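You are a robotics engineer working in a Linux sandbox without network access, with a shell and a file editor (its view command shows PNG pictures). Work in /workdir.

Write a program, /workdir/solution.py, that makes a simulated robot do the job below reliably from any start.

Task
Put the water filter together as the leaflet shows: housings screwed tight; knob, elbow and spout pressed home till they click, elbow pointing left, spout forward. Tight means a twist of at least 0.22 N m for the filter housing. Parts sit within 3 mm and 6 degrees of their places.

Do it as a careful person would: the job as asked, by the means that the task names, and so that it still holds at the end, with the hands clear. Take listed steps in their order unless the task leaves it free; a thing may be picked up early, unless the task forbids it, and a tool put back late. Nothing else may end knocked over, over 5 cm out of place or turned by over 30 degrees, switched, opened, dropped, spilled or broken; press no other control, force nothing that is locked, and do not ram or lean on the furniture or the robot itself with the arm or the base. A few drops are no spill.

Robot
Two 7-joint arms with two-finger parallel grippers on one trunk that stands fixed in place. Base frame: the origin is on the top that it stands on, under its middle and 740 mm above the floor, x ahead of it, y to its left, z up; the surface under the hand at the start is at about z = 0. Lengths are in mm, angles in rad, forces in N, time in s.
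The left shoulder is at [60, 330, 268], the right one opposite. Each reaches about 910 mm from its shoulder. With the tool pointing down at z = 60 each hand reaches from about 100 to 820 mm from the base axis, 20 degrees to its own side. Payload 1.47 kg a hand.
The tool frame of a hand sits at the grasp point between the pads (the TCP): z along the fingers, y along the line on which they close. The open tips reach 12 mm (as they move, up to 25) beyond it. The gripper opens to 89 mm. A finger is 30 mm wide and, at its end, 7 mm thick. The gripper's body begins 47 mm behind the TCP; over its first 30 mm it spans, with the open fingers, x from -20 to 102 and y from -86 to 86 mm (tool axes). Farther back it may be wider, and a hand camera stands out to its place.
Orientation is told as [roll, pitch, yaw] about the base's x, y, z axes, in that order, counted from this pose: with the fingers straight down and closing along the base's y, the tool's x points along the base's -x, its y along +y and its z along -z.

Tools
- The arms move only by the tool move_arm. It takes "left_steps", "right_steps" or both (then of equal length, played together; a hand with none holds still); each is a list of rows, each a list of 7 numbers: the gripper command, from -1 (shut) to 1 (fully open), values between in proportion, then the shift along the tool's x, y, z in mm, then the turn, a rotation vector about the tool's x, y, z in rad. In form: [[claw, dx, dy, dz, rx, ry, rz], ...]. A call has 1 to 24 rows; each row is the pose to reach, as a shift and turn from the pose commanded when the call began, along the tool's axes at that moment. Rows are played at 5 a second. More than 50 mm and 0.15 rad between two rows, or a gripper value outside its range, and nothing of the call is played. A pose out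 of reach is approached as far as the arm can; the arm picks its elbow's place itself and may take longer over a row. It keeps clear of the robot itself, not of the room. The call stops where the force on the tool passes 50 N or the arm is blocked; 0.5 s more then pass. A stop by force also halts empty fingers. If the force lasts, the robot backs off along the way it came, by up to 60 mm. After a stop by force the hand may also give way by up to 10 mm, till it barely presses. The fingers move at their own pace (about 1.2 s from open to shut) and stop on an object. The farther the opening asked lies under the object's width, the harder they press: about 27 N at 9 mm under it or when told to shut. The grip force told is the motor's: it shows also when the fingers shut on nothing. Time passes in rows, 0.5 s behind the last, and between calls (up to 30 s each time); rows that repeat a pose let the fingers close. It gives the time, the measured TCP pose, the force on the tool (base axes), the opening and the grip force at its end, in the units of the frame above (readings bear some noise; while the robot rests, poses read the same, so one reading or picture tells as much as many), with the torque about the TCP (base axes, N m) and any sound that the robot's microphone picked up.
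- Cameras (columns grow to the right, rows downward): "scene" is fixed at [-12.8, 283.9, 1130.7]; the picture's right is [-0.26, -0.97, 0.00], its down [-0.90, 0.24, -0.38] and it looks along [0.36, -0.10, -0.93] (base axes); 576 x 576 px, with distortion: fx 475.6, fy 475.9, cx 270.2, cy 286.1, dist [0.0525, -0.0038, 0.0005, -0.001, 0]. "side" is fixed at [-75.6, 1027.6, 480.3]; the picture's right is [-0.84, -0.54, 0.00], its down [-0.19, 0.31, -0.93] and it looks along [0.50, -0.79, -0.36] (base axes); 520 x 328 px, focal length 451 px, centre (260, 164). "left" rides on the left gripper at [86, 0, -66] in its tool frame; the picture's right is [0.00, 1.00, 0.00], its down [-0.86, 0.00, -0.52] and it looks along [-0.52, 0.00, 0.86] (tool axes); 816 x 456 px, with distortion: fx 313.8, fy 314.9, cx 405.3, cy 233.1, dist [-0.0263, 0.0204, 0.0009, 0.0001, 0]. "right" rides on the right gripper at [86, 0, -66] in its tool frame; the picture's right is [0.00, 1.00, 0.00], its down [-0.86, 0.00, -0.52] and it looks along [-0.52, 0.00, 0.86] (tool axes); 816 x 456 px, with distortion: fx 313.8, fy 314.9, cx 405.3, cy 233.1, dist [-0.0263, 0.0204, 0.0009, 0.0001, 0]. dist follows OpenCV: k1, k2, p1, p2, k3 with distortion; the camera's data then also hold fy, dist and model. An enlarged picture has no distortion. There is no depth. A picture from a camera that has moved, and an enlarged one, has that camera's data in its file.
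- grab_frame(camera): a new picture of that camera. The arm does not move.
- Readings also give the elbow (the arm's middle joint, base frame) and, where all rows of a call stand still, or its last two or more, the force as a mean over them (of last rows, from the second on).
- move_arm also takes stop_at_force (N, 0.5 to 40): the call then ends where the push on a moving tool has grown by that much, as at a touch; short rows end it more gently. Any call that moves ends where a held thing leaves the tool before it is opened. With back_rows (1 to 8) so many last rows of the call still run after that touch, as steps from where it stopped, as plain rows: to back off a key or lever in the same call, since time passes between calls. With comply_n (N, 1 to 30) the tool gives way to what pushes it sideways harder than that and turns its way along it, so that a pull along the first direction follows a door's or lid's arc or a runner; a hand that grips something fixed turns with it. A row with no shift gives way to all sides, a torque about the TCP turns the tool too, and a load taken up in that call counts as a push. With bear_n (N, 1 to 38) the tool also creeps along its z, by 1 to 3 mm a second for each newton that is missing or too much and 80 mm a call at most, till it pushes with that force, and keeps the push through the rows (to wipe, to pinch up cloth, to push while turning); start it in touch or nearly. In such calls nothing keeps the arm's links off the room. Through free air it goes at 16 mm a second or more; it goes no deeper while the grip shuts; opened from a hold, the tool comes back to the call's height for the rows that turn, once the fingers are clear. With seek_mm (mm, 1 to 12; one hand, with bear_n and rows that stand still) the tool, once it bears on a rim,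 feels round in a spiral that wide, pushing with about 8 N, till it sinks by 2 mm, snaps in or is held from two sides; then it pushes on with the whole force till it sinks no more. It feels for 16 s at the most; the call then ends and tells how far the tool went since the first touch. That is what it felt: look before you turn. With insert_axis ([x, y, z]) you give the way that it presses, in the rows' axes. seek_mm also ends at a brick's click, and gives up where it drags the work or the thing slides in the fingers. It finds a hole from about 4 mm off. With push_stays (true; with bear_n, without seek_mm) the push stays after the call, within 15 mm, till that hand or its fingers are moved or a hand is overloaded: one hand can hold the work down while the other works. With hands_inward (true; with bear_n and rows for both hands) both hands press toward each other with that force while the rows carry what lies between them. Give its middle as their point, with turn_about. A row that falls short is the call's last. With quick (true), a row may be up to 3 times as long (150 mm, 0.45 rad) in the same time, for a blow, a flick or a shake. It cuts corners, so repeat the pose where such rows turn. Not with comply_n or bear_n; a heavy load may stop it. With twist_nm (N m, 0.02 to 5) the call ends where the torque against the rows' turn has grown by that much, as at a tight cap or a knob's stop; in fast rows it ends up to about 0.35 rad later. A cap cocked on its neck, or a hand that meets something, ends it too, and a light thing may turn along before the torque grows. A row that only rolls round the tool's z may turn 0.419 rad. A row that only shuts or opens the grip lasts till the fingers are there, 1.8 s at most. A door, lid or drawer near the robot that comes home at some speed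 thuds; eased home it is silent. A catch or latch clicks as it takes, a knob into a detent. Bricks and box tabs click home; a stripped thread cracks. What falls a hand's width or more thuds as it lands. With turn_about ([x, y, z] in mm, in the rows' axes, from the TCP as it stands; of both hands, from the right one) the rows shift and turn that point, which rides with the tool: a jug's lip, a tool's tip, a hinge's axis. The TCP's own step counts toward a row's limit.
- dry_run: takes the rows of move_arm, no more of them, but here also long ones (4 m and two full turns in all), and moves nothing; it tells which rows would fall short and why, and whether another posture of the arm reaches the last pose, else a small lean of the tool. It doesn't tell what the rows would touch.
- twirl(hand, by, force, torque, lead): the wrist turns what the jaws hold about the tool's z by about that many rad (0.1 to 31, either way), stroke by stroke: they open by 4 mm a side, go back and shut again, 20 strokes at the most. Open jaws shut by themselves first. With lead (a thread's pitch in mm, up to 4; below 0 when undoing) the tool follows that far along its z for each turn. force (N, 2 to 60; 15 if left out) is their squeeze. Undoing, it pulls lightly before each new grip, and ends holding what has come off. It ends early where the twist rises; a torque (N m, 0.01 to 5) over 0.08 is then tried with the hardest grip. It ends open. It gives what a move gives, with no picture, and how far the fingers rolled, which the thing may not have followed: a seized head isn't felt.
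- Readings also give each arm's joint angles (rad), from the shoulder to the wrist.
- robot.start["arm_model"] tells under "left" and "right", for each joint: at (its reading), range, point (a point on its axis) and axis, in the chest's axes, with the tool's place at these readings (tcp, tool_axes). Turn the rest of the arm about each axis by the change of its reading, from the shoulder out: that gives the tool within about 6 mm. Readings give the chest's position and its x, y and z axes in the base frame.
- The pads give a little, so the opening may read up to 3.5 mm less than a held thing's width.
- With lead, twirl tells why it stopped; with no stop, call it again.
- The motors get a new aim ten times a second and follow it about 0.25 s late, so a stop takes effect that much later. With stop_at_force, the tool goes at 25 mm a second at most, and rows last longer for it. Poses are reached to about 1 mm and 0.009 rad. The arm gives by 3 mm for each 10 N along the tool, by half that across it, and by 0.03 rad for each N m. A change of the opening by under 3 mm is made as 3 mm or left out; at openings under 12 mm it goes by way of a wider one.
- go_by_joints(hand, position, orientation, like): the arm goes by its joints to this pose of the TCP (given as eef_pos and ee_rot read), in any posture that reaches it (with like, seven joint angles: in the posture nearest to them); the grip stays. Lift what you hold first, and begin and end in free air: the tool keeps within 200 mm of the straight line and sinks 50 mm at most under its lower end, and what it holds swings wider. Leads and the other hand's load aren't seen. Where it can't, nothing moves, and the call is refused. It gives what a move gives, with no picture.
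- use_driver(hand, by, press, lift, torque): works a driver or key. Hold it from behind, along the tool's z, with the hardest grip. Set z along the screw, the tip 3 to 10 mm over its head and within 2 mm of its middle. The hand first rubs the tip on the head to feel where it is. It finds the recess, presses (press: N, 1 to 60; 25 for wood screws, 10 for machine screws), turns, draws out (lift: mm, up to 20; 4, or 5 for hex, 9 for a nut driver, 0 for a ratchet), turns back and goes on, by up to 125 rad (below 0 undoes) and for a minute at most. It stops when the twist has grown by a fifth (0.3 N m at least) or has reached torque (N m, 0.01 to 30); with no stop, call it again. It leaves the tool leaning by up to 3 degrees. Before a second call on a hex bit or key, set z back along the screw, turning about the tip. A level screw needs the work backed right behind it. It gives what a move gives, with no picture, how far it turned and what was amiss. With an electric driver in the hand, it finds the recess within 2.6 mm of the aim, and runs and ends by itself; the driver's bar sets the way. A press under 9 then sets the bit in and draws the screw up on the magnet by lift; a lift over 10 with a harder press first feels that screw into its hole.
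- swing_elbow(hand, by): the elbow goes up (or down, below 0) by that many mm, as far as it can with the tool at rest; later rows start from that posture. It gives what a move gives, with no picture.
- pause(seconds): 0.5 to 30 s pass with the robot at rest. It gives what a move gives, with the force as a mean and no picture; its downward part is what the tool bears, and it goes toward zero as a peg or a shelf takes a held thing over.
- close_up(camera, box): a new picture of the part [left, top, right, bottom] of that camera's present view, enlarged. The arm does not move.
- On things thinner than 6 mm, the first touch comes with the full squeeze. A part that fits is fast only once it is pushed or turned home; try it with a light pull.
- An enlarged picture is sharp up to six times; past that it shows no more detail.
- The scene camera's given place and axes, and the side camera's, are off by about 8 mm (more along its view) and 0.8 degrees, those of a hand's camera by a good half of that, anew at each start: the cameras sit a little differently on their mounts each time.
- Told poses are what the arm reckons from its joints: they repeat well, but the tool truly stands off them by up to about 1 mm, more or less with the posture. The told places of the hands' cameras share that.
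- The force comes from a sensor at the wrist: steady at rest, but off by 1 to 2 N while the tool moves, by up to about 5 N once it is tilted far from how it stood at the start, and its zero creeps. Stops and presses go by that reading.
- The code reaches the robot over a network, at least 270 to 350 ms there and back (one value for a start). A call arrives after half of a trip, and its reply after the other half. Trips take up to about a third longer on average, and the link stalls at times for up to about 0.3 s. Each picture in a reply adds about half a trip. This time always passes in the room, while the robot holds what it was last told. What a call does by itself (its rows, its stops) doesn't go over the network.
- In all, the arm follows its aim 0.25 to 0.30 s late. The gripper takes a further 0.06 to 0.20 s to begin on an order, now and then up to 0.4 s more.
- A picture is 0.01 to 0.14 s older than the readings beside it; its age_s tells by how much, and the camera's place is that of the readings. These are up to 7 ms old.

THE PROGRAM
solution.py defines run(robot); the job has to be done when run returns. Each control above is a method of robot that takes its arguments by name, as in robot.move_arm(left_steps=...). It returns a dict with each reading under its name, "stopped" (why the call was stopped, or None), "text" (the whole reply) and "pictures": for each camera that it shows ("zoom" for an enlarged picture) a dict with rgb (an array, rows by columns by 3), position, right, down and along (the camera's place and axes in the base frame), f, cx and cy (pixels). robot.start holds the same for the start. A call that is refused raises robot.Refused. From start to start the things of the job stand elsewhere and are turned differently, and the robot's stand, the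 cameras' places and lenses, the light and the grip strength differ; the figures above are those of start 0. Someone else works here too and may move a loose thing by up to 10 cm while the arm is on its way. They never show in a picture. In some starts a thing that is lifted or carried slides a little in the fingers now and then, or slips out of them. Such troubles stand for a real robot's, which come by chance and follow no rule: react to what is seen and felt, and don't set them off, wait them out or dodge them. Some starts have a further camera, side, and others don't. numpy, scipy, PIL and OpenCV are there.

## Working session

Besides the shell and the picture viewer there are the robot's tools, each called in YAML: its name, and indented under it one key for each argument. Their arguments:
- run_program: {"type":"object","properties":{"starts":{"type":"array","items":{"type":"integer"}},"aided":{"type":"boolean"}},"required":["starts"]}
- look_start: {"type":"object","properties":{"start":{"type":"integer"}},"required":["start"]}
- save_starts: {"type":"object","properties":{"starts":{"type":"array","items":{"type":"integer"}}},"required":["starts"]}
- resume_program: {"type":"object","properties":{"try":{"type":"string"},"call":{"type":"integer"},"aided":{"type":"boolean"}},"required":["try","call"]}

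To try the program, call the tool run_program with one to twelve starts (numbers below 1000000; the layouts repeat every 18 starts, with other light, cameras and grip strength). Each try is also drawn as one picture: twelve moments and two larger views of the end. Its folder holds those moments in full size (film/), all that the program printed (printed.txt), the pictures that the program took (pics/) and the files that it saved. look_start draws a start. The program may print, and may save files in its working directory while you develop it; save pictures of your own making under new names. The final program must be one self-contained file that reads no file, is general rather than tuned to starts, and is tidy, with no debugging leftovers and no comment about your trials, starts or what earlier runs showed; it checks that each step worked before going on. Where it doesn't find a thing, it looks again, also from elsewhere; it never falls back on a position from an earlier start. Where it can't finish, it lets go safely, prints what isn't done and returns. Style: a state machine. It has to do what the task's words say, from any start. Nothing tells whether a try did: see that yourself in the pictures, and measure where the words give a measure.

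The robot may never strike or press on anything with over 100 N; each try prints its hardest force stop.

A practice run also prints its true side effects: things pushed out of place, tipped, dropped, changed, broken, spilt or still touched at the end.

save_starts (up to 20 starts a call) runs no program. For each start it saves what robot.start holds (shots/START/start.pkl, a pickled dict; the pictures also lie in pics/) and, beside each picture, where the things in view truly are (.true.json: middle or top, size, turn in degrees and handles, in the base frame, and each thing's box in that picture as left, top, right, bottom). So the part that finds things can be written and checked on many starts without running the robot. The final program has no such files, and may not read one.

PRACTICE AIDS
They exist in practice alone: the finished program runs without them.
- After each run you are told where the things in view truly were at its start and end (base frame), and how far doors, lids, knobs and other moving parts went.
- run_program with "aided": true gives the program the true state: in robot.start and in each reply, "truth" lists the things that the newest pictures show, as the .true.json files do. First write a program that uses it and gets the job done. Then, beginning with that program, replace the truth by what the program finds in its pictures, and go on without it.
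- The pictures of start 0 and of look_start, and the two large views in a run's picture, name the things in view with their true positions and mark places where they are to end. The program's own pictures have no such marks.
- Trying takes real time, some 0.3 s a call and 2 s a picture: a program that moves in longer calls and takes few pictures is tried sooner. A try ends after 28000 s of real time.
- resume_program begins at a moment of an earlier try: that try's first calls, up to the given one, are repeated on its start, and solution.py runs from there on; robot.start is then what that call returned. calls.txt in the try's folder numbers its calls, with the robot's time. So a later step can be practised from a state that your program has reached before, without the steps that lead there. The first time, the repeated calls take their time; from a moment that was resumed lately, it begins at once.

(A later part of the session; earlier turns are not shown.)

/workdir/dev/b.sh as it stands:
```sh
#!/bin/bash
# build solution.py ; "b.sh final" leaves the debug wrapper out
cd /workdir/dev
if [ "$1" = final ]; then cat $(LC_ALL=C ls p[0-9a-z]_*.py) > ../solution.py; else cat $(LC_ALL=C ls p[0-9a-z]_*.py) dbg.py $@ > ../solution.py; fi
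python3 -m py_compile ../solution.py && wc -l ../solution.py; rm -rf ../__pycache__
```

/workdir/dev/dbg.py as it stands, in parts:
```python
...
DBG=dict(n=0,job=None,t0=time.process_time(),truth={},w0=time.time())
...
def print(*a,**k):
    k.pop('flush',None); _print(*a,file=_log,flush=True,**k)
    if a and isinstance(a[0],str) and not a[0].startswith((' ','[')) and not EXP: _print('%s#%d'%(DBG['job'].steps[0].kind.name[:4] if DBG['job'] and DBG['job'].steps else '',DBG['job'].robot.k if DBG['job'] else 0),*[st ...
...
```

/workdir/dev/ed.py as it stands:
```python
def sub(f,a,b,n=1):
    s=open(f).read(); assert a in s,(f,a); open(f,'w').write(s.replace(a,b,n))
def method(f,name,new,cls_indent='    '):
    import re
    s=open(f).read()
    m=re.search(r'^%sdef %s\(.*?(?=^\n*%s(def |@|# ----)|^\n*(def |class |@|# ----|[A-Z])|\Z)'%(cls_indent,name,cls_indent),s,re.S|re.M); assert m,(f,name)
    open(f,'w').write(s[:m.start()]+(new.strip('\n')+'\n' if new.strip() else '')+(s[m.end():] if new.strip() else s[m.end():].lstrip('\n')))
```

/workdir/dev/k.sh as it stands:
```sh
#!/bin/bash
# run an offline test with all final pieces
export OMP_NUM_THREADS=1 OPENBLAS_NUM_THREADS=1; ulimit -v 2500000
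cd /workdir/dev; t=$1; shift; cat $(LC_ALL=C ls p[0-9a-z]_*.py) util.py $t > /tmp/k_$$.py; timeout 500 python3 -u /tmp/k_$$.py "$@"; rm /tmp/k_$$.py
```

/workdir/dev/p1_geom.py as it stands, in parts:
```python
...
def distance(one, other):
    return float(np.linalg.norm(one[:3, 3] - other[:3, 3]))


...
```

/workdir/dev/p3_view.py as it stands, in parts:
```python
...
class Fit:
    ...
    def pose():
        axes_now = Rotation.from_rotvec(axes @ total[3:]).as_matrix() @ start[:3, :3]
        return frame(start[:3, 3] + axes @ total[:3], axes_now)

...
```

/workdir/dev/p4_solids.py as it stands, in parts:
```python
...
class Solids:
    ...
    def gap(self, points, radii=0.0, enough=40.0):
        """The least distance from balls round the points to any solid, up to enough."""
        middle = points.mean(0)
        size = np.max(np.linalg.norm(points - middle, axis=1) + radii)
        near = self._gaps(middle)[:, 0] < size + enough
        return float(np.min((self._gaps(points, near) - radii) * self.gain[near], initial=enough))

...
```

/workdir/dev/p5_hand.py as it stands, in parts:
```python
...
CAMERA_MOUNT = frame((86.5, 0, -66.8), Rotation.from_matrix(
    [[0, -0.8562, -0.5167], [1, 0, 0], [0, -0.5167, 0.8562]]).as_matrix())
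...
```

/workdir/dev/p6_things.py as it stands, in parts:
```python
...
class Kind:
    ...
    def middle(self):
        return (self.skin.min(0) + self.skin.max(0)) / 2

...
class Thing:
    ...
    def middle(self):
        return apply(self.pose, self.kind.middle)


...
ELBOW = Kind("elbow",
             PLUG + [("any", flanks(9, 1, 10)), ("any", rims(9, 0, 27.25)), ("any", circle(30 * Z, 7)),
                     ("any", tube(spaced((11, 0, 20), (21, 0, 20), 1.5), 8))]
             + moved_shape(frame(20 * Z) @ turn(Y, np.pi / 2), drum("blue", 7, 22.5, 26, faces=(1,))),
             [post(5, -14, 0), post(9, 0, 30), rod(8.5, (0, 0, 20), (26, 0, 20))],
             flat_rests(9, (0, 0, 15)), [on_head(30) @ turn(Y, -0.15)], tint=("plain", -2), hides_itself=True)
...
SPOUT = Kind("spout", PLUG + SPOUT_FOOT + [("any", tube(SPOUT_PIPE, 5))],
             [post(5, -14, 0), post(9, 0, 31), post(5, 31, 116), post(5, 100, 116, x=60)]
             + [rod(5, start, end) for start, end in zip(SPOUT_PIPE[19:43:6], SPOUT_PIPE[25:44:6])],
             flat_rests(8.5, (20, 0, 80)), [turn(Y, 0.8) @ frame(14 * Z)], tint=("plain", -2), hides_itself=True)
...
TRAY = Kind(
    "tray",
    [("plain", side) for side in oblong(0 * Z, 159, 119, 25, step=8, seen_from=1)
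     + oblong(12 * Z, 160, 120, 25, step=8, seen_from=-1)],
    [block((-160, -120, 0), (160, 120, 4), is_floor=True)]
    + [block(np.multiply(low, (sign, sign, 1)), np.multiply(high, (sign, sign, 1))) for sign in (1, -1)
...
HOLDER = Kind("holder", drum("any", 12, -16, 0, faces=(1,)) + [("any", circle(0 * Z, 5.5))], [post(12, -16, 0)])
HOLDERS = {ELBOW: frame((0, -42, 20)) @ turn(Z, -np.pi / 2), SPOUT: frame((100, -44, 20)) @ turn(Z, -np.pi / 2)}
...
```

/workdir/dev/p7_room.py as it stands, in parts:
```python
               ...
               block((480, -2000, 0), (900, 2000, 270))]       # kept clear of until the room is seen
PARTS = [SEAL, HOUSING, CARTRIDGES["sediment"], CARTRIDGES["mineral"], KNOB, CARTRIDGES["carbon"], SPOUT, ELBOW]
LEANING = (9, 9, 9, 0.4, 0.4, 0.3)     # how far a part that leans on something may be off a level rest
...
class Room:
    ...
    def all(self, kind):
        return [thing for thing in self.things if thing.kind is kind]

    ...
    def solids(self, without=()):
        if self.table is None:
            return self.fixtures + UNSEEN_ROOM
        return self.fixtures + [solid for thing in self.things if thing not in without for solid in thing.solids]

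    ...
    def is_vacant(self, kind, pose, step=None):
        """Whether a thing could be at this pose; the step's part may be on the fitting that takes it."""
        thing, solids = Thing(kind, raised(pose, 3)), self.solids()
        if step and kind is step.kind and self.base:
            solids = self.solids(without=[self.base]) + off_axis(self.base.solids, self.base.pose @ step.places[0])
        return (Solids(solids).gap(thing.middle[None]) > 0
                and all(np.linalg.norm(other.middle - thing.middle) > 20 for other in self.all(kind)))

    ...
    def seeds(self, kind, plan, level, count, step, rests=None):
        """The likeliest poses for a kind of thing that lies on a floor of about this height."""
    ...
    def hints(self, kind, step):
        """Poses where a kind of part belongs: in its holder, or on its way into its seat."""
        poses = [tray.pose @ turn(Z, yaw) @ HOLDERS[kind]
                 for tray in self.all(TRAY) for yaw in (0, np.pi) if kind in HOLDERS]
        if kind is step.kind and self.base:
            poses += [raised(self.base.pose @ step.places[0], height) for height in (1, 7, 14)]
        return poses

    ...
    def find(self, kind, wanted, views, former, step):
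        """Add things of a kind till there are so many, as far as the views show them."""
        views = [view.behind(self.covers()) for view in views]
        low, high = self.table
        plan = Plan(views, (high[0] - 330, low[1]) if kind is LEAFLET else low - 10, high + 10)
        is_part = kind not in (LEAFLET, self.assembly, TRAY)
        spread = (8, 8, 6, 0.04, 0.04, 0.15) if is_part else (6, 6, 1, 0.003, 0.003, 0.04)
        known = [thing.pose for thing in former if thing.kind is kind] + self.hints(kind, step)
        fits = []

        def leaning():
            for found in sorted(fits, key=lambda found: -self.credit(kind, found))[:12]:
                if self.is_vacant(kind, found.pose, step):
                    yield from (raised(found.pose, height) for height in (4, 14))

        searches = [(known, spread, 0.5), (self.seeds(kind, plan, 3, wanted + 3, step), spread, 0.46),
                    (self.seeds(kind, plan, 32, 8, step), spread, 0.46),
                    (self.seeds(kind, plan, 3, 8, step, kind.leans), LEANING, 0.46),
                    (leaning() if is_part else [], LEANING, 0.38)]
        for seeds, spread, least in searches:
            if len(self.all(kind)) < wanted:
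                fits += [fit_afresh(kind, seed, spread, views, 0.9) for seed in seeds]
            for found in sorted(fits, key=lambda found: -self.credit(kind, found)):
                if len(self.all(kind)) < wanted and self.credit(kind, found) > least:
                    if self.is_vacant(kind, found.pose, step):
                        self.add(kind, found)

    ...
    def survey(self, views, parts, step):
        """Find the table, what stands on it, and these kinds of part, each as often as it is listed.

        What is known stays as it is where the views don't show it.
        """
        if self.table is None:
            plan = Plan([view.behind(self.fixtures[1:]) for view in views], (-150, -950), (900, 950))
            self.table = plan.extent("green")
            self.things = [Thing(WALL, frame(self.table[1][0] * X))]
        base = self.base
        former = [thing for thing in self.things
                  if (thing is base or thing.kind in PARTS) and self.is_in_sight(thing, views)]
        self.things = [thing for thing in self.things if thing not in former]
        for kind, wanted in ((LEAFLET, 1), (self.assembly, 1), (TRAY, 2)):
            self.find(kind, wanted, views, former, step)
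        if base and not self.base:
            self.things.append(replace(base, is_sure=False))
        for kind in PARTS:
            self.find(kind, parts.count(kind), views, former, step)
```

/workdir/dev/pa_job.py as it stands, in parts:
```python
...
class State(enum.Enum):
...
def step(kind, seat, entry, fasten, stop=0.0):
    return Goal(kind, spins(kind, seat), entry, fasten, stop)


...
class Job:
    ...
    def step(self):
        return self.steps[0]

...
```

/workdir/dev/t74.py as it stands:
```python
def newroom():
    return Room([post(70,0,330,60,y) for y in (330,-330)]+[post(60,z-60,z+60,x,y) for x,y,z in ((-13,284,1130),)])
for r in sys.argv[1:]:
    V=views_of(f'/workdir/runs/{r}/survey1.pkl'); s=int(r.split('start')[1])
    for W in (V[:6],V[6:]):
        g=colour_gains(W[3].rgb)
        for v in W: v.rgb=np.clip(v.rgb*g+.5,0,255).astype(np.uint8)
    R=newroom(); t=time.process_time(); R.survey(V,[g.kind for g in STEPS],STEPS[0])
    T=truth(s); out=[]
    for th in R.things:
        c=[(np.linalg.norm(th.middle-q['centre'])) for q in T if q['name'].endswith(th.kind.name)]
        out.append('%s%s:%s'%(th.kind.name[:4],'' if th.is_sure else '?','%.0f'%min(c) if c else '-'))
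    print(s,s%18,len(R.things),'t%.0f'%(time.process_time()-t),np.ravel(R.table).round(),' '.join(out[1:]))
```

View /workdir/pics/a.png

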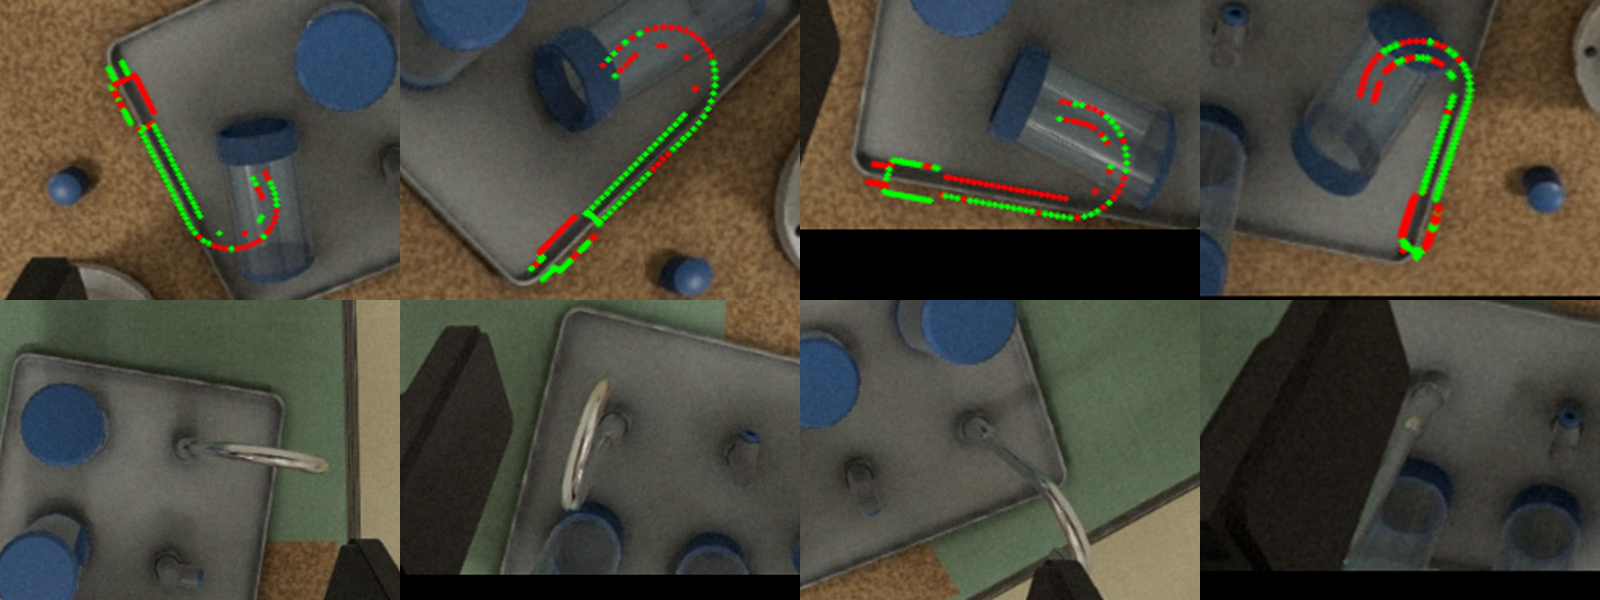

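```bash
cd /workdir/dev; cat > e_tmp.py <<'E'
from ed import *
sub('p7_room.py','CARTRIDGES["carbon"], SPOUT, ELBOW]','CARTRIDGES["carbon"], ELBOW, SPOUT]')
sub('p7_room.py','''        return (Solids(solids).gap(thing.middle[None]) > 0
''','''        cores = [thing.middle, *(solid.pose[:3, 3] for solid in thing.solids[1:] if kind in PARTS)]
        return (Solids(solids).gap(np.array(cores)) > 0
''')
sub('p7_room.py','''                 for tray in self.all(TRAY) for yaw in (0, np.pi) if kind in HOLDERS]
''','''                 for tray in self.all(TRAY) for yaw in (0, np.pi) if kind in HOLDERS]
        if holders := self.all(HOLDER):
            poses = [pose for pose in poses if any(distance(pose, holder.pose) < 10 for holder in holders)]
''')
sub('p7_room.py','''        searches = [(known, spread, 0.5), (self.seeds(kind, plan, 3, wanted + 3, step), spread, 0.46),
''','''        searches = [(known, spread, 0.35 if is_part and kind is not step.kind else 0.5),
                    (self.seeds(kind, plan, 3, wanted + 3, step), spread, 0.46),
''')
sub('p7_room.py','''        What is known stays as it is where the views don't show it.
''','''        What is known stays as it is where the views don't show it. The step's part, which may have fallen
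        anywhere, is looked for once the others are found again.
''')
sub('p7_room.py','''        for kind in PARTS:
            self.find''','''        for kind in sorted(PARTS, key=lambda kind: bool(former) and kind is step.kind):
            self.find''')
E
python3 e_tmp.py; (./k.sh t74.py 036_start408 036_start400 036_start404 036_start412 036_start413 037_start439 > /tmp/r1.txt 2>&1 &) ; ./k.sh t74.py 036_start407 037_start441 037_start447 034_start365 034_start371 034_start373 > /tmp/r2.txt 2>&1; sleep 5; cat /tmp/r1.txt /tmp/r2.txt
```

```text
408 12 19 t37 [ -75. -491.  738.  721.] leaf:13 base:2 tray:4 tray:1 seal:3 seal:3 seal:3 hous?:1 hous:1 hous?:1 sedi:1 mine:0 knob?:0 carb:1 elbo:2 hold:- hold:- spou:3
400 4 19 t37 [ -72. -593.  741.  622.] leaf:13 base:1 tray:1 tray:5 seal:4 seal:3 seal:3 hous?:1 hous:1 hous:1 sedi:1 mine:1 knob?:1 carb:1 elbo:3 hold:- hold:- spou:3
404 8 19 t36 [ -72. -593.  738.  622.] leaf:13 base:1 tray:1 tray:4 seal:3 seal:4 seal:2 hous:1 hous:1 hous:1 sedi:1 mine:1 knob?:2 carb:1 elbo:2 hold:- hold:- spou:3
412 16 19 t50 [ -72. -491.  738.  721.] leaf:- base:2 tray:3 tray:4 seal:4 seal:4 seal:4 hous?:2 hous?:1 hous?:1 sedi:1 mine:1 knob?:1 carb:1 elbo:2 hold:- hold:- spou:3
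413 17 19 t39 [ -72. -491.  741.  721.] leaf:12 base:1 tray:2 tray:4 seal:3 seal:3 seal:3 hous:1 hous?:0 hous:1 sedi:1 mine:1 knob?:2 carb:0 elbo:2 hold:- hold:- spou:1
407 11 19 t33 [-150. -794.  639.  421.] leaf:13 base:1 tray:608 tray:2 seal:3 seal:2 seal:2 hous?:1 hous:1 hous:1 sedi:1 mine:1 knob?:2 carb:0 elbo?:1 hold:- hold:- spou:2
441 9 19 t49 [ -72. -494.  738.  721.] leaf:13 base:1 tray:2 tray:6 seal:2 seal:3 seal:2 hous:1 hous:2 hous?:1 sedi:0 mine:1 knob?:1 carb:1 elbo:3 hold:- hold:- spou:5
447 15 19 t33 [ -72. -794.  738.  421.] leaf:12 base:2 tray:2 tray:597 seal:1 seal:2 seal:2 hous?:1 hous:1 hous:2 sedi:1 mine:1 knob?:2 carb:1 elbo:1 hold:- hold:- spou:2
365 5 19 t34 [ -75. -794.  735.  421.] leaf:12 base:1 tray:618 tray:2 seal:2 seal:1 seal:2 hous?:1 hous:1 hous:1 sedi:1 mine:1 knob?:2 carb:1 elbo:2 hold:- hold:- spou:3
371 11 19 t36 [-150. -794.  639.  421.] leaf:13 base:3 tray:611 tray:1 seal:4 seal:4 seal:3 hous?:2 hous:4 hous?:2 sedi:1 mine:3 knob?:4 carb:2 elbo:3 hold:- hold:- spou:3
373 13 19 t38 [ -75. -794.  738.  421.] leaf:12 base:2 tray:4 tray:2 seal:2 seal:2 seal:2 hous?:3 hous:1 hous:1 sedi:1 mine:1 knob?:1 carb:1 elbo:1 hold:- hold:- spou:3
```

```bash
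cd /workdir/dev; cat > x10.py <<'E'

def _stop(self):
    print('     gains',[a.gains.round(2).tolist() for a in self.arms]); return State.DONE
Job.on_make_room=_stop
_fm=fit_mount
def fit_mount(views,opening):
    DBG['quiet']=1; r=_fm(views,opening); DBG['quiet']=0
    print('     mount',len(views),'m%.2f'%r.merit,(r.pose-CAMERA_MOUNT)[:3,3]); return r
E
cat >> dbg.py <<'E'
_fm0=fit_mount
def fit_mount(views,opening):
    DBG['quiet']=1; r=_fm0(views,opening); DBG['quiet']=0
    print('     mount',len(views),'m%.2f'%r.merit,(r.pose-CAMERA_MOUNT)[:3,3],'gains',[a.gains.round(2).tolist() for a in DBG['job'].arms]); return r
E
cat > x10.py <<'E'

Job.on_make_room=lambda self: State.DONE
E
./b.sh x10.py
```

```text
2491 ../solution.py
```

run_program:
  starts: [540,541,542,543,544,545,546,547,548,549,550,552]
  aided: true

```text
start 540: the program ran to its end; ended at 136 s after 78 calls; force stops 0; side effects: none; picture: runs/038_start540/film.png
truly, at the start (base frame, mm): water filter base middle [492.0, 80.0, 31.0], turned 93.0 degrees; rubber seal middle [234.0, 473.0, 15.0], turned 0.0 degrees; sediment cartridge middle [434.0, 364.0, 47.0], turned 0.0 degrees; rubber seal middle [334.0, 473.0, 15.0], turned 0.0 degrees; carbon cartridge middle [269.0, 348.0, 47.0], turned -118.0 degrees; rubber seal middle [434.0, 474.0, 15.0], turned 0.0 degrees; mineral cartridge middle [334.0, 364.0, 47.0], turned 0.0 degrees; filter housing middle [265.0, -288.0, 32.0], turned -20.0 degrees; filter housing middle [354.0, -187.0, 57.0], turned -1.0 degrees; filter housing middle [454.0, -189.0, 57.0], turned -1.0 degrees; filter spout middle [451.0, -315.0, 88.0], turned -2.0 degrees; inlet elbow middle [351.0, -290.0, 28.0], turned 89.0 degrees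; cartridge tray middle [334.0, 419.0, 6.0], turned -90.0 degrees; housing tray middle [353.0, -242.0, 10.0], turned -91.0 degrees; water filter leaflet middle [630.0, 507.0, 133.0], turned -88.0 degrees
truly, at the end (base frame, mm): water filter base middle [492.0, 80.0, 31.0], turned 93.0 degrees; rubber seal middle [234.0, 473.0, 15.0], turned 0.0 degrees; sediment cartridge middle [434.0, 364.0, 47.0], turned 0.0 degrees; rubber seal middle [334.0, 473.0, 15.0], turned 0.0 degrees; carbon cartridge middle [269.0, 348.0, 47.0], turned -118.0 degrees; rubber seal middle [434.0, 474.0, 15.0], turned 0.0 degrees; mineral cartridge middle [334.0, 364.0, 47.0], turned 0.0 degrees; filter housing middle [265.0, -288.0, 32.0], turned -20.0 degrees; filter housing middle [354.0, -187.0, 57.0], turned -1.0 degrees; filter housing middle [454.0, -189.0, 57.0], turned -1.0 degrees; filter spout middle [451.0, -315.0, 88.0], turned -2.0 degrees; inlet elbow middle [351.0, -290.0, 28.0], turned 89.0 degrees; flow knob middle [89.0, -187.0, 9.0], turned 145.0 degrees; checked napkin middle [130.0, -569.0, 17.0], its own corners [[77.0, -566.0, 25.0], [139.0, -657.0, 3.0], [106.0, -611.0, 32.0], [70.0, -458.0, 3.0]], 19% lying open

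start 541: the program ran to its end; ended at 123 s after 76 calls; force stops 0; side effects: none; picture: runs/038_start541/film.png
truly, at the start (base frame, mm): water filter base middle [375.0, -284.0, 31.0], turned 24.0 degrees; rubber seal middle [140.0, 114.0, 15.0], turned -3.0 degrees; sediment cartridge middle [333.0, -8.0, 47.0], turned -3.0 degrees; rubber seal middle [240.0, 108.0, 15.0], turned -3.0 degrees; carbon cartridge middle [152.0, 46.0, 47.0], turned -108.0 degrees; rubber seal middle [340.0, 102.0, 15.0], turned -3.0 degrees; mineral cartridge middle [233.0, -2.0, 47.0], turned -3.0 degrees; filter housing middle [33.0, -543.0, 28.0], turned -103.0 degrees; filter housing middle [258.0, -577.0, 57.0], turned -6.0 degrees; filter housing middle [357.0, -587.0, 57.0], turned -6.0 degrees; filter spout middle [344.0, -712.0, 88.0], turned -6.0 degrees; inlet elbow middle [247.0, -679.0, 28.0], turned 84.0 degrees; flow knob middle [109.0, -617.0, 13.0], turned 92.0 degrees; water filter leaflet middle [530.0, 97.0, 133.0], turned -87.0 degrees; checked napkin middle [30.0, -919.0, 17.0], its own corners [[-23.0, -916.0, 25.0], [39.0, -1007.0, 3.0], [6.0, -961.0, 32.0], [-30.0, -808.0, 3.0]], 19% lying open; housing tray middle [252.0, -631.0, 10.0], turned -96.0 degrees
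truly, at the end (base frame, mm): water filter base middle [375.0, -284.0, 31.0], turned 24.0 degrees; rubber seal middle [140.0, 114.0, 15.0], turned -3.0 degrees; sediment cartridge middle [333.0, -8.0, 47.0], turned -3.0 degrees; rubber seal middle [240.0, 108.0, 15.0], turned -3.0 degrees; carbon cartridge middle [152.0, 46.0, 47.0], turned -108.0 degrees; rubber seal middle [340.0, 102.0, 15.0], turned -3.0 degrees; mineral cartridge middle [233.0, -2.0, 47.0], turned -3.0 degrees; filter housing middle [33.0, -543.0, 28.0], turned -103.0 degrees; filter housing middle [258.0, -577.0, 57.0], turned -6.0 degrees; filter housing middle [357.0, -587.0, 57.0], turned -6.0 degrees; filter spout middle [344.0, -712.0, 88.0], turned -6.0 degrees; inlet elbow middle [247.0, -679.0, 28.0], turned 84.0 degrees; flow knob middle [109.0, -617.0, 13.0], turned 92.0 degrees; housing tray middle [252.0, -631.0, 10.0], turned -96.0 degrees; checked napkin middle [30.0, -919.0, 17.0], its own corners [[-23.0, -916.0, 25.0], [39.0, -1007.0, 3.0], [6.0, -961.0, 32.0], [-30.0, -808.0, 3.0]], 19% lying open

start 542: the program ran to its end; ended at 118 s after 74 calls; force stops 0; side effects: none; picture: runs/038_start542/film.png
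truly, at the start (base frame, mm): water filter base middle [455.0, -240.0, 31.0], turned -174.0 degrees; rubber seal middle [248.0, 102.0, 15.0], turned -2.0 degrees; sediment cartridge middle [445.0, -13.0, 47.0], turned -2.0 degrees; rubber seal middle [348.0, 99.0, 15.0], turned -2.0 degrees; carbon cartridge middle [216.0, -7.0, 47.0], turned -132.0 degrees; rubber seal middle [448.0, 96.0, 15.0], turned -2.0 degrees; mineral cartridge middle [345.0, -10.0, 47.0], turned -2.0 degrees; filter housing middle [103.0, -624.0, 28.0], turned 84.0 degrees; filter housing middle [358.0, -479.0, 57.0], turned 5.0 degrees; filter housing middle [458.0, -469.0, 57.0], turned 5.0 degrees; filter spout middle [469.0, -595.0, 88.0], turned 5.0 degrees; inlet elbow middle [368.0, -582.0, 28.0], turned 95.0 degrees; flow knob middle [239.0, -546.0, 13.0], turned 94.0 degrees; cartridge tray middle [347.0, 45.0, 6.0], turned -92.0 degrees; water filter leaflet middle [643.0, 178.0, 133.0], turned -90.0 degrees; checked napkin middle [130.0, -919.0, 17.0], its own corners [[77.0, -916.0, 25.0], [139.0, -1007.0, 3.0], [106.0, -961.0, 32.0], [70.0, -808.0, 3.0]], 19% lying open
truly, at the end (base frame, mm): water filter base middle [455.0, -240.0, 31.0], turned -174.0 degrees; rubber seal middle [248.0, 102.0, 15.0], turned -2.0 degrees; sediment cartridge middle [445.0, -13.0, 47.0], turned -2.0 degrees; rubber seal middle [348.0, 99.0, 15.0], turned -2.0 degrees; carbon cartridge middle [216.0, -7.0, 47.0], turned -132.0 degrees; rubber seal middle [448.0, 96.0, 15.0], turned -2.0 degrees; mineral cartridge middle [345.0, -10.0, 47.0], turned -2.0 degrees; filter housing middle [103.0, -624.0, 28.0], turned 84.0 degrees; filter housing middle [358.0, -479.0, 57.0], turned 5.0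 degrees; filter housing middle [458.0, -469.0, 57.0], turned 5.0 degrees; filter spout middle [469.0, -595.0, 88.0], turned 5.0 degrees; inlet elbow middle [368.0, -582.0, 28.0], turned 95.0 degrees; flow knob middle [239.0, -546.0, 13.0], turned 94.0 degrees; checked napkin middle [130.0, -919.0, 17.0], its own corners [[77.0, -916.0, 25.0], [139.0, -1007.0, 3.0], [106.0, -961.0, 32.0], [70.0, -808.0, 3.0]], 19% lying open

start 543: the program ran to its end; ended at 126 s after 78 calls; force stops 0; side effects: none; picture: runs/038_start543/film.png
truly, at the start (base frame, mm): water filter base middle [523.0, -37.0, 31.0], turned 32.0 degrees; rubber seal middle [255.0, 360.0, 15.0], turned -4.0 degrees; sediment cartridge middle [447.0, 238.0, 47.0], turned -4.0 degrees; rubber seal middle [355.0, 354.0, 15.0], turned -4.0 degrees; carbon cartridge middle [170.0, 119.0, 43.0], turned -38.0 degrees; rubber seal middle [454.0, 347.0, 15.0], turned -4.0 degrees; mineral cartridge middle [347.0, 244.0, 47.0], turned -4.0 degrees; filter housing middle [245.0, -346.0, 32.0], turned -79.0 degrees; filter housing middle [331.0, -323.0, 57.0], turned 20.0 degrees; filter housing middle [425.0, -289.0, 57.0], turned 20.0 degrees; filter spout middle [468.0, -407.0, 88.0], turned 20.0 degrees; inlet elbow middle [366.0, -420.0, 28.0], turned 110.0 degrees; flow knob middle [276.0, -417.0, 13.0], turned 126.0 degrees; housing tray middle [350.0, -375.0, 10.0], turned -70.0 degrees; cartridge tray middle [351.0, 299.0, 6.0], turned -94.0 degrees; water filter leaflet middle [637.0, 345.0, 133.0], turned -90.0 degrees
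truly, at the end (base frame, mm): water filter base middle [523.0, -37.0, 31.0], turned 32.0 degrees; rubber seal middle [255.0, 360.0, 15.0], turned -4.0 degrees; sediment cartridge middle [447.0, 238.0, 47.0], turned -4.0 degrees; rubber seal middle [355.0, 354.0, 15.0], turned -4.0 degrees; carbon cartridge middle [170.0, 119.0, 43.0], turned -38.0 degrees; rubber seal middle [454.0, 347.0, 15.0], turned -4.0 degrees; mineral cartridge middle [347.0, 244.0, 47.0], turned -4.0 degrees; filter housing middle [245.0, -346.0, 32.0], turned -79.0 degrees; filter housing middle [331.0, -323.0, 57.0], turned 20.0 degrees; filter housing middle [425.0, -289.0, 57.0], turned 20.0 degrees; filter spout middle [468.0, -407.0, 88.0], turned 20.0 degrees; inlet elbow middle [366.0, -420.0, 28.0], turned 110.0 degrees; flow knob middle [276.0, -417.0, 13.0], turned 126.0 degrees; checked napkin middle [130.0, -719.0, 17.0], its own corners [[77.0, -716.0, 25.0], [139.0, -807.0, 3.0], [106.0, -761.0, 32.0], [70.0, -608.0, 3.0]], 19% lying open

start 544: the program ran to its end; ended at 126 s after 78 calls; force stops 0; side effects: none; picture: runs/038_start544/film.png
truly, at the start (base frame, mm): water filter base middle [431.0, -62.0, 31.0], turned -127.0 degrees; rubber seal middle [239.0, 312.0, 15.0], turned 10.0 degrees; sediment cartridge middle [455.0, 241.0, 47.0], turned 10.0 degrees; rubber seal middle [337.0, 331.0, 15.0], turned 10.0 degrees; carbon cartridge middle [269.0, 229.0, 47.0], turned -8.0 degrees; rubber seal middle [435.0, 349.0, 15.0], turned 10.0 degrees; mineral cartridge middle [357.0, 223.0, 47.0], turned 10.0 degrees; filter housing middle [232.0, -373.0, 32.0], turned -133.0 degrees; filter housing middle [340.0, -325.0, 57.0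], turned 0.0 degrees; filter housing middle [440.0, -325.0, 57.0], turned 0.0 degrees; filter spout middle [440.0, -451.0, 88.0], turned 0.0 degrees; inlet elbow middle [340.0, -428.0, 28.0], turned 90.0 degrees; flow knob middle [213.0, -432.0, 13.0], turned -166.0 degrees; housing tray middle [340.0, -380.0, 10.0], turned -90.0 degrees; water filter leaflet middle [640.0, 345.0, 133.0], turned -90.0 degrees; cartridge tray middle [347.0, 277.0, 6.0], turned -80.0 degrees
truly, at the end (base frame, mm): water filter base middle [431.0, -62.0, 31.0], turned -127.0 degrees; rubber seal middle [239.0, 312.0, 15.0], turned 10.0 degrees; sediment cartridge middle [455.0, 241.0, 47.0], turned 10.0 degrees; rubber seal middle [337.0, 331.0, 15.0], turned 10.0 degrees; carbon cartridge middle [269.0, 229.0, 47.0], turned -8.0 degrees; rubber seal middle [435.0, 349.0, 15.0], turned 10.0 degrees; mineral cartridge middle [357.0, 223.0, 47.0], turned 10.0 degrees; filter housing middle [232.0, -373.0, 32.0], turned -133.0 degrees; filter housing middle [340.0, -325.0, 57.0], turned 0.0 degrees; filter housing middle [440.0, -325.0, 57.0], turned 0.0 degrees; filter spout middle [440.0, -451.0, 88.0], turned 0.0 degrees; inlet elbow middle [340.0, -428.0, 28.0], turned 90.0 degrees; flow knob middle [213.0, -432.0, 13.0], turned -166.0 degrees; checked napkin middle [130.0, -719.0, 17.0], its own corners [[77.0, -716.0, 25.0], [139.0, -807.0, 3.0], [106.0, -761.0, 32.0], [70.0, -608.0, 3.0]], 19% lying open

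start 545: the program ran to its end; ended at 125 s after 76 calls; force stops 0; side effects: none; picture: runs/038_start545/film.png
truly, at the start (base frame, mm): water filter base middle [486.0, -234.0, 31.0], turned -24.0 degrees; rubber seal middle [262.0, 97.0, 15.0], turned -3.0 degrees; sediment cartridge middle [457.0, -23.0, 47.0], turned -3.0 degrees; rubber seal middle [362.0, 92.0, 15.0], turned -3.0 degrees; carbon cartridge middle [300.0, -7.0, 47.0], turned -92.0 degrees; rubber seal middle [462.0, 87.0, 15.0], turned -3.0 degrees; mineral cartridge middle [357.0, -18.0, 47.0], turned -3.0 degrees; filter housing middle [95.0, -482.0, 28.0], turned -112.0 degrees; filter housing middle [340.0, -525.0, 57.0], turned 0.0 degrees; filter housing middle [440.0, -525.0, 57.0], turned 0.0 degrees; filter spout middle [440.0, -651.0, 88.0], turned 0.0 degrees; inlet elbow middle [340.0, -628.0, 28.0], turned 90.0 degrees; flow knob middle [242.0, -539.0, 13.0], turned -141.0 degrees; water filter leaflet middle [640.0, 145.0, 133.0], turned -90.0 degrees; cartridge tray middle [359.0, 37.0, 6.0], turned -93.0 degrees; checked napkin middle [130.0, -919.0, 17.0], its own corners [[77.0, -916.0, 25.0], [139.0, -1007.0, 3.0], [106.0, -961.0, 32.0], [70.0, -808.0, 3.0]], 19% lying open
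truly, at the end (base frame, mm): water filter base middle [486.0, -234.0, 31.0], turned -24.0 degrees; rubber seal middle [262.0, 97.0, 15.0], turned -3.0 degrees; sediment cartridge middle [457.0, -23.0, 47.0], turned -3.0 degrees; rubber seal middle [362.0, 92.0, 15.0], turned -3.0 degrees; carbon cartridge middle [300.0, -7.0, 47.0], turned -92.0 degrees; rubber seal middle [462.0, 87.0, 15.0], turned -3.0 degrees; mineral cartridge middle [357.0, -18.0, 47.0], turned -3.0 degrees; filter housing middle [95.0, -482.0, 28.0], turned -112.0 degrees; filter housing middle [340.0, -525.0, 57.0], turned 0.0 degrees; filter housing middle [440.0, -525.0, 57.0], turned 0.0 degrees; filter spout middle [440.0, -651.0, 88.0], turned 0.0 degrees; inlet elbow middle [340.0, -628.0, 28.0], turned 90.0 degrees; flow knob middle [242.0, -539.0, 13.0], turned -141.0 degrees; checked napkin middle [130.0, -919.0, 17.0], its own corners [[77.0, -916.0, 25.0], [139.0, -1007.0, 3.0], [106.0, -961.0, 32.0], [70.0, -808.0, 3.0]], 19% lying open

start 546: the program ran to its end; ended at 118 s after 74 calls; force stops 0; side effects: none; picture: runs/038_start546/film.png
truly, at the start (base frame, mm): water filter base middle [553.0, -279.0, 31.0], turned -173.0 degrees; rubber seal middle [255.0, 109.0, 15.0], turned -3.0 degrees; sediment cartridge middle [448.0, -13.0, 47.0], turned -3.0 degrees; rubber seal middle [355.0, 103.0, 15.0], turned -3.0 degrees; carbon cartridge middle [221.0, 19.0, 47.0], turned 93.0 degrees; rubber seal middle [454.0, 97.0, 15.0], turned -3.0 degrees; mineral cartridge middle [348.0, -7.0, 47.0], turned -3.0 degrees; filter housing middle [112.0, -550.0, 28.0], turned -110.0 degrees; filter housing middle [359.0, -493.0, 57.0], turned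 -3.0 degrees; filter housing middle [459.0, -498.0, 57.0], turned -3.0 degrees; filter spout middle [452.0, -624.0, 88.0], turned -3.0 degrees; inlet elbow middle [354.0, -597.0, 28.0], turned 87.0 degrees; flow knob middle [295.0, -555.0, 13.0], turned 47.0 degrees; housing tray middle [356.0, -548.0, 10.0], turned -93.0 degrees; cartridge tray middle [351.0, 48.0, 6.0], turned -93.0 degrees; water filter leaflet middle [638.0, 137.0, 133.0], turned -92.0 degrees
truly, at the end (base frame, mm): water filter base middle [553.0, -279.0, 31.0], turned -173.0 degrees; rubber seal middle [255.0, 109.0, 15.0], turned -3.0 degrees; sediment cartridge middle [448.0, -13.0, 47.0], turned -3.0 degrees; rubber seal middle [355.0, 103.0, 15.0], turned -3.0 degrees; carbon cartridge middle [221.0, 19.0, 47.0], turned 93.0 degrees; rubber seal middle [454.0, 97.0, 15.0], turned -3.0 degrees; mineral cartridge middle [348.0, -7.0, 47.0], turned -3.0 degrees; filter housing middle [112.0, -550.0, 28.0], turned -110.0 degrees; filter housing middle [359.0, -493.0, 57.0], turned -3.0 degrees; filter housing middle [459.0, -498.0, 57.0], turned -3.0 degrees; filter spout middle [452.0, -624.0, 88.0], turned -3.0 degrees; inlet elbow middle [354.0, -597.0, 28.0], turned 87.0 degrees; flow knob middle [295.0, -555.0, 13.0], turned 47.0 degrees; checked napkin middle [130.0, -919.0, 17.0], its own corners [[77.0, -916.0, 25.0], [139.0, -1007.0, 3.0], [106.0, -961.0, 32.0], [70.0, -808.0, 3.0]], 19% lying open

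start 547: the program ran to its end; ended at 128 s after 78 calls; force stops 0; side effects: none; picture: runs/038_start547/film.png
truly, at the start (base frame, mm): water filter base middle [538.0, 7.0, 31.0], turned 22.0 degrees; rubber seal middle [268.0, 423.0, 15.0], turned 0.0 degrees; sediment cartridge middle [468.0, 314.0, 47.0], turned 0.0 degrees; rubber seal middle [368.0, 423.0, 15.0], turned 0.0 degrees; carbon cartridge middle [296.0, 341.0, 47.0], turned -34.0 degrees; rubber seal middle [468.0, 424.0, 15.0], turned 0.0 degrees; mineral cartridge middle [368.0, 314.0, 47.0], turned 0.0 degrees; filter housing middle [271.0, -342.0, 32.0], turned -9.0 degrees; filter housing middle [358.0, -242.0, 57.0], turned 3.0 degrees; filter housing middle [458.0, -237.0, 57.0], turned 3.0 degrees; filter spout middle [464.0, -363.0, 88.0], turned 3.0 degrees; inlet elbow middle [363.0, -346.0, 28.0], turned 93.0 degrees; flow knob middle [66.0, -214.0, 9.0], turned 145.0 degrees; cartridge tray middle [368.0, 369.0, 6.0], turned -90.0 degrees; water filter leaflet middle [642.0, 421.0, 133.0], turned -90.0 degrees; housing tray middle [361.0, -297.0, 10.0], turned -87.0 degrees
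truly, at the end (base frame, mm): water filter base middle [538.0, 7.0, 31.0], turned 22.0 degrees; rubber seal middle [268.0, 423.0, 15.0], turned 0.0 degrees; sediment cartridge middle [468.0, 314.0, 47.0], turned 0.0 degrees; rubber seal middle [368.0, 423.0, 15.0], turned 0.0 degrees; carbon cartridge middle [296.0, 341.0, 47.0], turned -34.0 degrees; rubber seal middle [468.0, 424.0, 15.0], turned 0.0 degrees; mineral cartridge middle [368.0, 314.0, 47.0], turned 0.0 degrees; filter housing middle [271.0, -342.0, 32.0], turned -9.0 degrees; filter housing middle [358.0, -242.0, 57.0], turned 3.0 degrees; filter housing middle [458.0, -237.0, 57.0], turned 3.0 degrees; filter spout middle [464.0, -363.0, 88.0], turned 3.0 degrees; inlet elbow middle [363.0, -346.0, 28.0], turned 93.0 degrees; flow knob middle [66.0, -214.0, 9.0], turned 145.0 degrees; checked napkin middle [130.0, -619.0, 17.0], its own corners [[77.0, -616.0, 25.0], [139.0, -707.0, 3.0], [106.0, -661.0, 32.0], [70.0, -508.0, 3.0]], 19% lying open

start 548: the program ran to its end; ended at 136 s after 78 calls; force stops 0; side effects: none; picture: runs/038_start548/film.png
truly, at the start (base frame, mm): water filter base middle [497.0, -94.0, 31.0], turned 159.0 degrees; rubber seal middle [238.0, 329.0, 15.0], turned 8.0 degrees; sediment cartridge middle [452.0, 250.0, 47.0], turned 8.0 degrees; rubber seal middle [337.0, 344.0, 15.0], turned 8.0 degrees; carbon cartridge middle [244.0, 259.0, 47.0], turned 36.0 degrees; rubber seal middle [436.0, 358.0, 15.0], turned 8.0 degrees; mineral cartridge middle [353.0, 235.0, 47.0], turned 8.0 degrees; filter housing middle [243.0, -288.0, 57.0], turned -70.0 degrees; filter housing middle [354.0, -346.0, 57.0], turned -13.0 degrees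; filter housing middle [452.0, -368.0, 57.0], turned -13.0 degrees; filter spout middle [424.0, -491.0, 88.0], turned -13.0 degrees; inlet elbow middle [332.0, -447.0, 28.0], turned 77.0 degrees; flow knob middle [200.0, -395.0, 13.0], turned -107.0 degrees; housing tray middle [342.0, -400.0, 10.0], turned -103.0 degrees; cartridge tray middle [345.0, 290.0, 6.0], turned -82.0 degrees; water filter leaflet middle [643.0, 334.0, 133.0], turned -90.0 degrees
truly, at the end (base frame, mm): water filter base middle [497.0, -94.0, 31.0], turned 159.0 degrees; rubber seal middle [238.0, 329.0, 15.0], turned 8.0 degrees; sediment cartridge middle [452.0, 250.0, 47.0], turned 8.0 degrees; rubber seal middle [337.0, 344.0, 15.0], turned 8.0 degrees; carbon cartridge middle [244.0, 259.0, 47.0], turned 36.0 degrees; rubber seal middle [436.0, 358.0, 15.0], turned 8.0 degrees; mineral cartridge middle [353.0, 235.0, 47.0], turned 8.0 degrees; filter housing middle [243.0, -288.0, 57.0], turned -70.0 degrees; filter housing middle [354.0, -346.0, 57.0], turned -13.0 degrees; filter housing middle [452.0, -368.0, 57.0], turned -13.0 degrees; filter spout middle [424.0, -491.0, 88.0], turned -13.0 degrees; inlet elbow middle [332.0, -447.0, 28.0], turned 77.0 degrees; flow knob middle [200.0, -395.0, 13.0], turned -107.0 degrees; checked napkin middle [130.0, -719.0, 17.0], its own corners [[77.0, -716.0, 25.0], [139.0, -807.0, 3.0], [106.0, -761.0, 32.0], [70.0, -608.0, 3.0]], 19% lying open

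start 549: the program ran to its end; ended at 128 s after 78 calls; force stops 0; side effects: none; picture: runs/038_start549/film.png
truly, at the start (base frame, mm): water filter base middle [501.0, -9.0, 31.0], turned -161.0 degrees; rubber seal middle [250.0, 452.0, 15.0], turned -8.0 degrees; sediment cartridge middle [433.0, 316.0, 47.0], turned -8.0 degrees; rubber seal middle [349.0, 438.0, 15.0], turned -8.0 degrees; carbon cartridge middle [275.0, 337.0, 47.0], turned -13.0 degrees; rubber seal middle [448.0, 425.0, 15.0], turned -8.0 degrees; mineral cartridge middle [334.0, 330.0, 47.0], turned -8.0 degrees; filter housing middle [221.0, -226.0, 57.0], turned 3.0 degrees; filter housing middle [321.0, -222.0, 57.0], turned 3.0 degrees; filter housing middle [421.0, -217.0, 57.0], turned 3.0 degrees; filter spout middle [427.0, -343.0, 88.0], turned 3.0 degrees; inlet elbow middle [326.0, -325.0, 28.0], turned 93.0 degrees; flow knob middle [280.0, -325.0, 13.0], turned -7.0 degrees; housing tray middle [324.0, -277.0, 10.0], turned -87.0 degrees; water filter leaflet middle [640.0, 445.0, 133.0], turned -90.0 degrees; cartridge tray middle [341.0, 384.0, 6.0], turned -98.0 degrees
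truly, at the end (base frame, mm): water filter base middle [501.0, -9.0, 31.0], turned -161.0 degrees; rubber seal middle [250.0, 452.0, 15.0], turned -8.0 degrees; sediment cartridge middle [433.0, 316.0, 47.0], turned -8.0 degrees; rubber seal middle [349.0, 438.0, 15.0], turned -8.0 degrees; carbon cartridge middle [275.0, 337.0, 47.0], turned -13.0 degrees; rubber seal middle [448.0, 425.0, 15.0], turned -8.0 degrees; mineral cartridge middle [334.0, 330.0, 47.0], turned -8.0 degrees; filter housing middle [221.0, -226.0, 57.0], turned 3.0 degrees; filter housing middle [321.0, -222.0, 57.0], turned 3.0 degrees; filter housing middle [421.0, -217.0, 57.0], turned 3.0 degrees; filter spout middle [427.0, -343.0, 88.0], turned 3.0 degrees; inlet elbow middle [326.0, -325.0, 28.0], turned 93.0 degrees; flow knob middle [280.0, -325.0, 13.0], turned -7.0 degrees; checked napkin middle [130.0, -619.0, 17.0], its own corners [[77.0, -616.0, 25.0], [139.0, -707.0, 3.0], [106.0, -661.0, 32.0], [70.0, -508.0, 3.0]], 19% lying open

start 550: the program ran to its end; ended at 130 s after 76 calls; force stops 0; side effects: none; picture: runs/038_start550/film.png
truly, at the start (base frame, mm): water filter base middle [338.0, -270.0, 31.0], turned 38.0 degrees; rubber seal middle [163.0, 107.0, 15.0], turned -5.0 degrees; sediment cartridge middle [352.0, -20.0, 47.0], turned -5.0 degrees; rubber seal middle [262.0, 98.0, 15.0], turned -5.0 degrees; carbon cartridge middle [174.0, 24.0, 47.0], turned 14.0 degrees; rubber seal middle [362.0, 89.0, 15.0], turned -5.0 degrees; mineral cartridge middle [252.0, -11.0, 47.0], turned -5.0 degrees; filter housing middle [165.0, -510.0, 32.0], turned -107.0 degrees; filter housing middle [254.0, -527.0, 57.0], turned -4.0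 degrees; filter housing middle [354.0, -533.0, 57.0], turned -4.0 degrees; filter spout middle [345.0, -659.0, 88.0], turned -4.0 degrees; inlet elbow middle [247.0, -630.0, 28.0], turned 86.0 degrees; flow knob middle [50.0, -615.0, 9.0], turned 60.0 degrees; water filter leaflet middle [543.0, 159.0, 133.0], turned -90.0 degrees; cartridge tray middle [257.0, 44.0, 6.0], turned -95.0 degrees; checked napkin middle [30.0, -919.0, 17.0], its own corners [[-23.0, -916.0, 25.0], [39.0, -1007.0, 3.0], [6.0, -961.0, 32.0], [-30.0, -808.0, 3.0]], 19% lying open
truly, at the end (base frame, mm): water filter base middle [338.0, -270.0, 31.0], turned 38.0 degrees; rubber seal middle [163.0, 107.0, 15.0], turned -5.0 degrees; sediment cartridge middle [352.0, -20.0, 47.0], turned -5.0 degrees; rubber seal middle [262.0, 98.0, 15.0], turned -5.0 degrees; carbon cartridge middle [174.0, 24.0, 47.0], turned 14.0 degrees; rubber seal middle [362.0, 89.0, 15.0], turned -5.0 degrees; mineral cartridge middle [252.0, -11.0, 47.0], turned -5.0 degrees; filter housing middle [165.0, -510.0, 32.0], turned -107.0 degrees; filter housing middle [254.0, -527.0, 57.0], turned -4.0 degrees; filter housing middle [354.0, -533.0, 57.0], turned -4.0 degrees; filter spout middle [345.0, -659.0, 88.0], turned -4.0 degrees; inlet elbow middle [247.0, -630.0, 28.0], turned 86.0 degrees; flow knob middle [50.0, -615.0, 9.0], turned 60.0 degrees; housing tray middle [250.0, -582.0, 10.0], turned -94.0 degrees; checked napkin middle [30.0, -919.0, 17.0], its own corners [[-23.0, -916.0, 25.0], [39.0, -1007.0, 3.0], [6.0, -961.0, 32.0], [-30.0, -808.0, 3.0]], 19% lying open

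start 552: the program ran to its end; ended at 129 s after 78 calls; force stops 0; side effects: none; picture: runs/038_start552/film.png
truly, at the start (base frame, mm): water filter base middle [475.0, 9.0, 31.0], turned 27.0 degrees; rubber seal middle [236.0, 399.0, 15.0], turned 3.0 degrees; sediment cartridge middle [441.0, 300.0, 47.0], turned 3.0 degrees; rubber seal middle [336.0, 404.0, 15.0], turned 3.0 degrees; carbon cartridge middle [205.0, 257.0, 47.0], turned -25.0 degrees; rubber seal middle [436.0, 409.0, 15.0], turned 3.0 degrees; mineral cartridge middle [341.0, 295.0, 47.0], turned 3.0 degrees; filter housing middle [257.0, -303.0, 32.0], turned -25.0 degrees; filter housing middle [362.0, -240.0, 57.0], turned -9.0 degrees; filter housing middle [460.0, -256.0, 57.0], turned -9.0 degrees; filter spout middle [440.0, -381.0, 88.0], turned -9.0 degrees; inlet elbow middle [345.0, -342.0, 28.0], turned 81.0 degrees; flow knob middle [129.0, -220.0, 9.0], turned 137.0 degrees; cartridge tray middle [338.0, 350.0, 6.0], turned -87.0 degrees; housing tray middle [353.0, -295.0, 10.0], turned -99.0 degrees; water filter leaflet middle [632.0, 469.0, 133.0], turned -92.0 degrees
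truly, at the end (base frame, mm): water filter base middle [475.0, 9.0, 31.0], turned 27.0 degrees; rubber seal middle [236.0, 399.0, 15.0], turned 3.0 degrees; sediment cartridge middle [441.0, 300.0, 47.0], turned 3.0 degrees; rubber seal middle [336.0, 404.0, 15.0], turned 3.0 degrees; carbon cartridge middle [205.0, 257.0, 47.0], turned -25.0 degrees; rubber seal middle [436.0, 409.0, 15.0], turned 3.0 degrees; mineral cartridge middle [341.0, 295.0, 47.0], turned 3.0 degrees; filter housing middle [257.0, -303.0, 32.0], turned -25.0 degrees; filter housing middle [362.0, -240.0, 57.0], turned -9.0 degrees; filter housing middle [460.0, -256.0, 57.0], turned -9.0 degrees; filter spout middle [440.0, -381.0, 88.0], turned -9.0 degrees; inlet elbow middle [345.0, -342.0, 28.0], turned 81.0 degrees; flow knob middle [129.0, -220.0, 9.0], turned 137.0 degrees; checked napkin middle [130.0, -619.0, 17.0], its own corners [[77.0, -616.0, 25.0], [139.0, -707.0, 3.0], [106.0, -661.0, 32.0], [70.0, -508.0, 3.0]], 19% lying open
```

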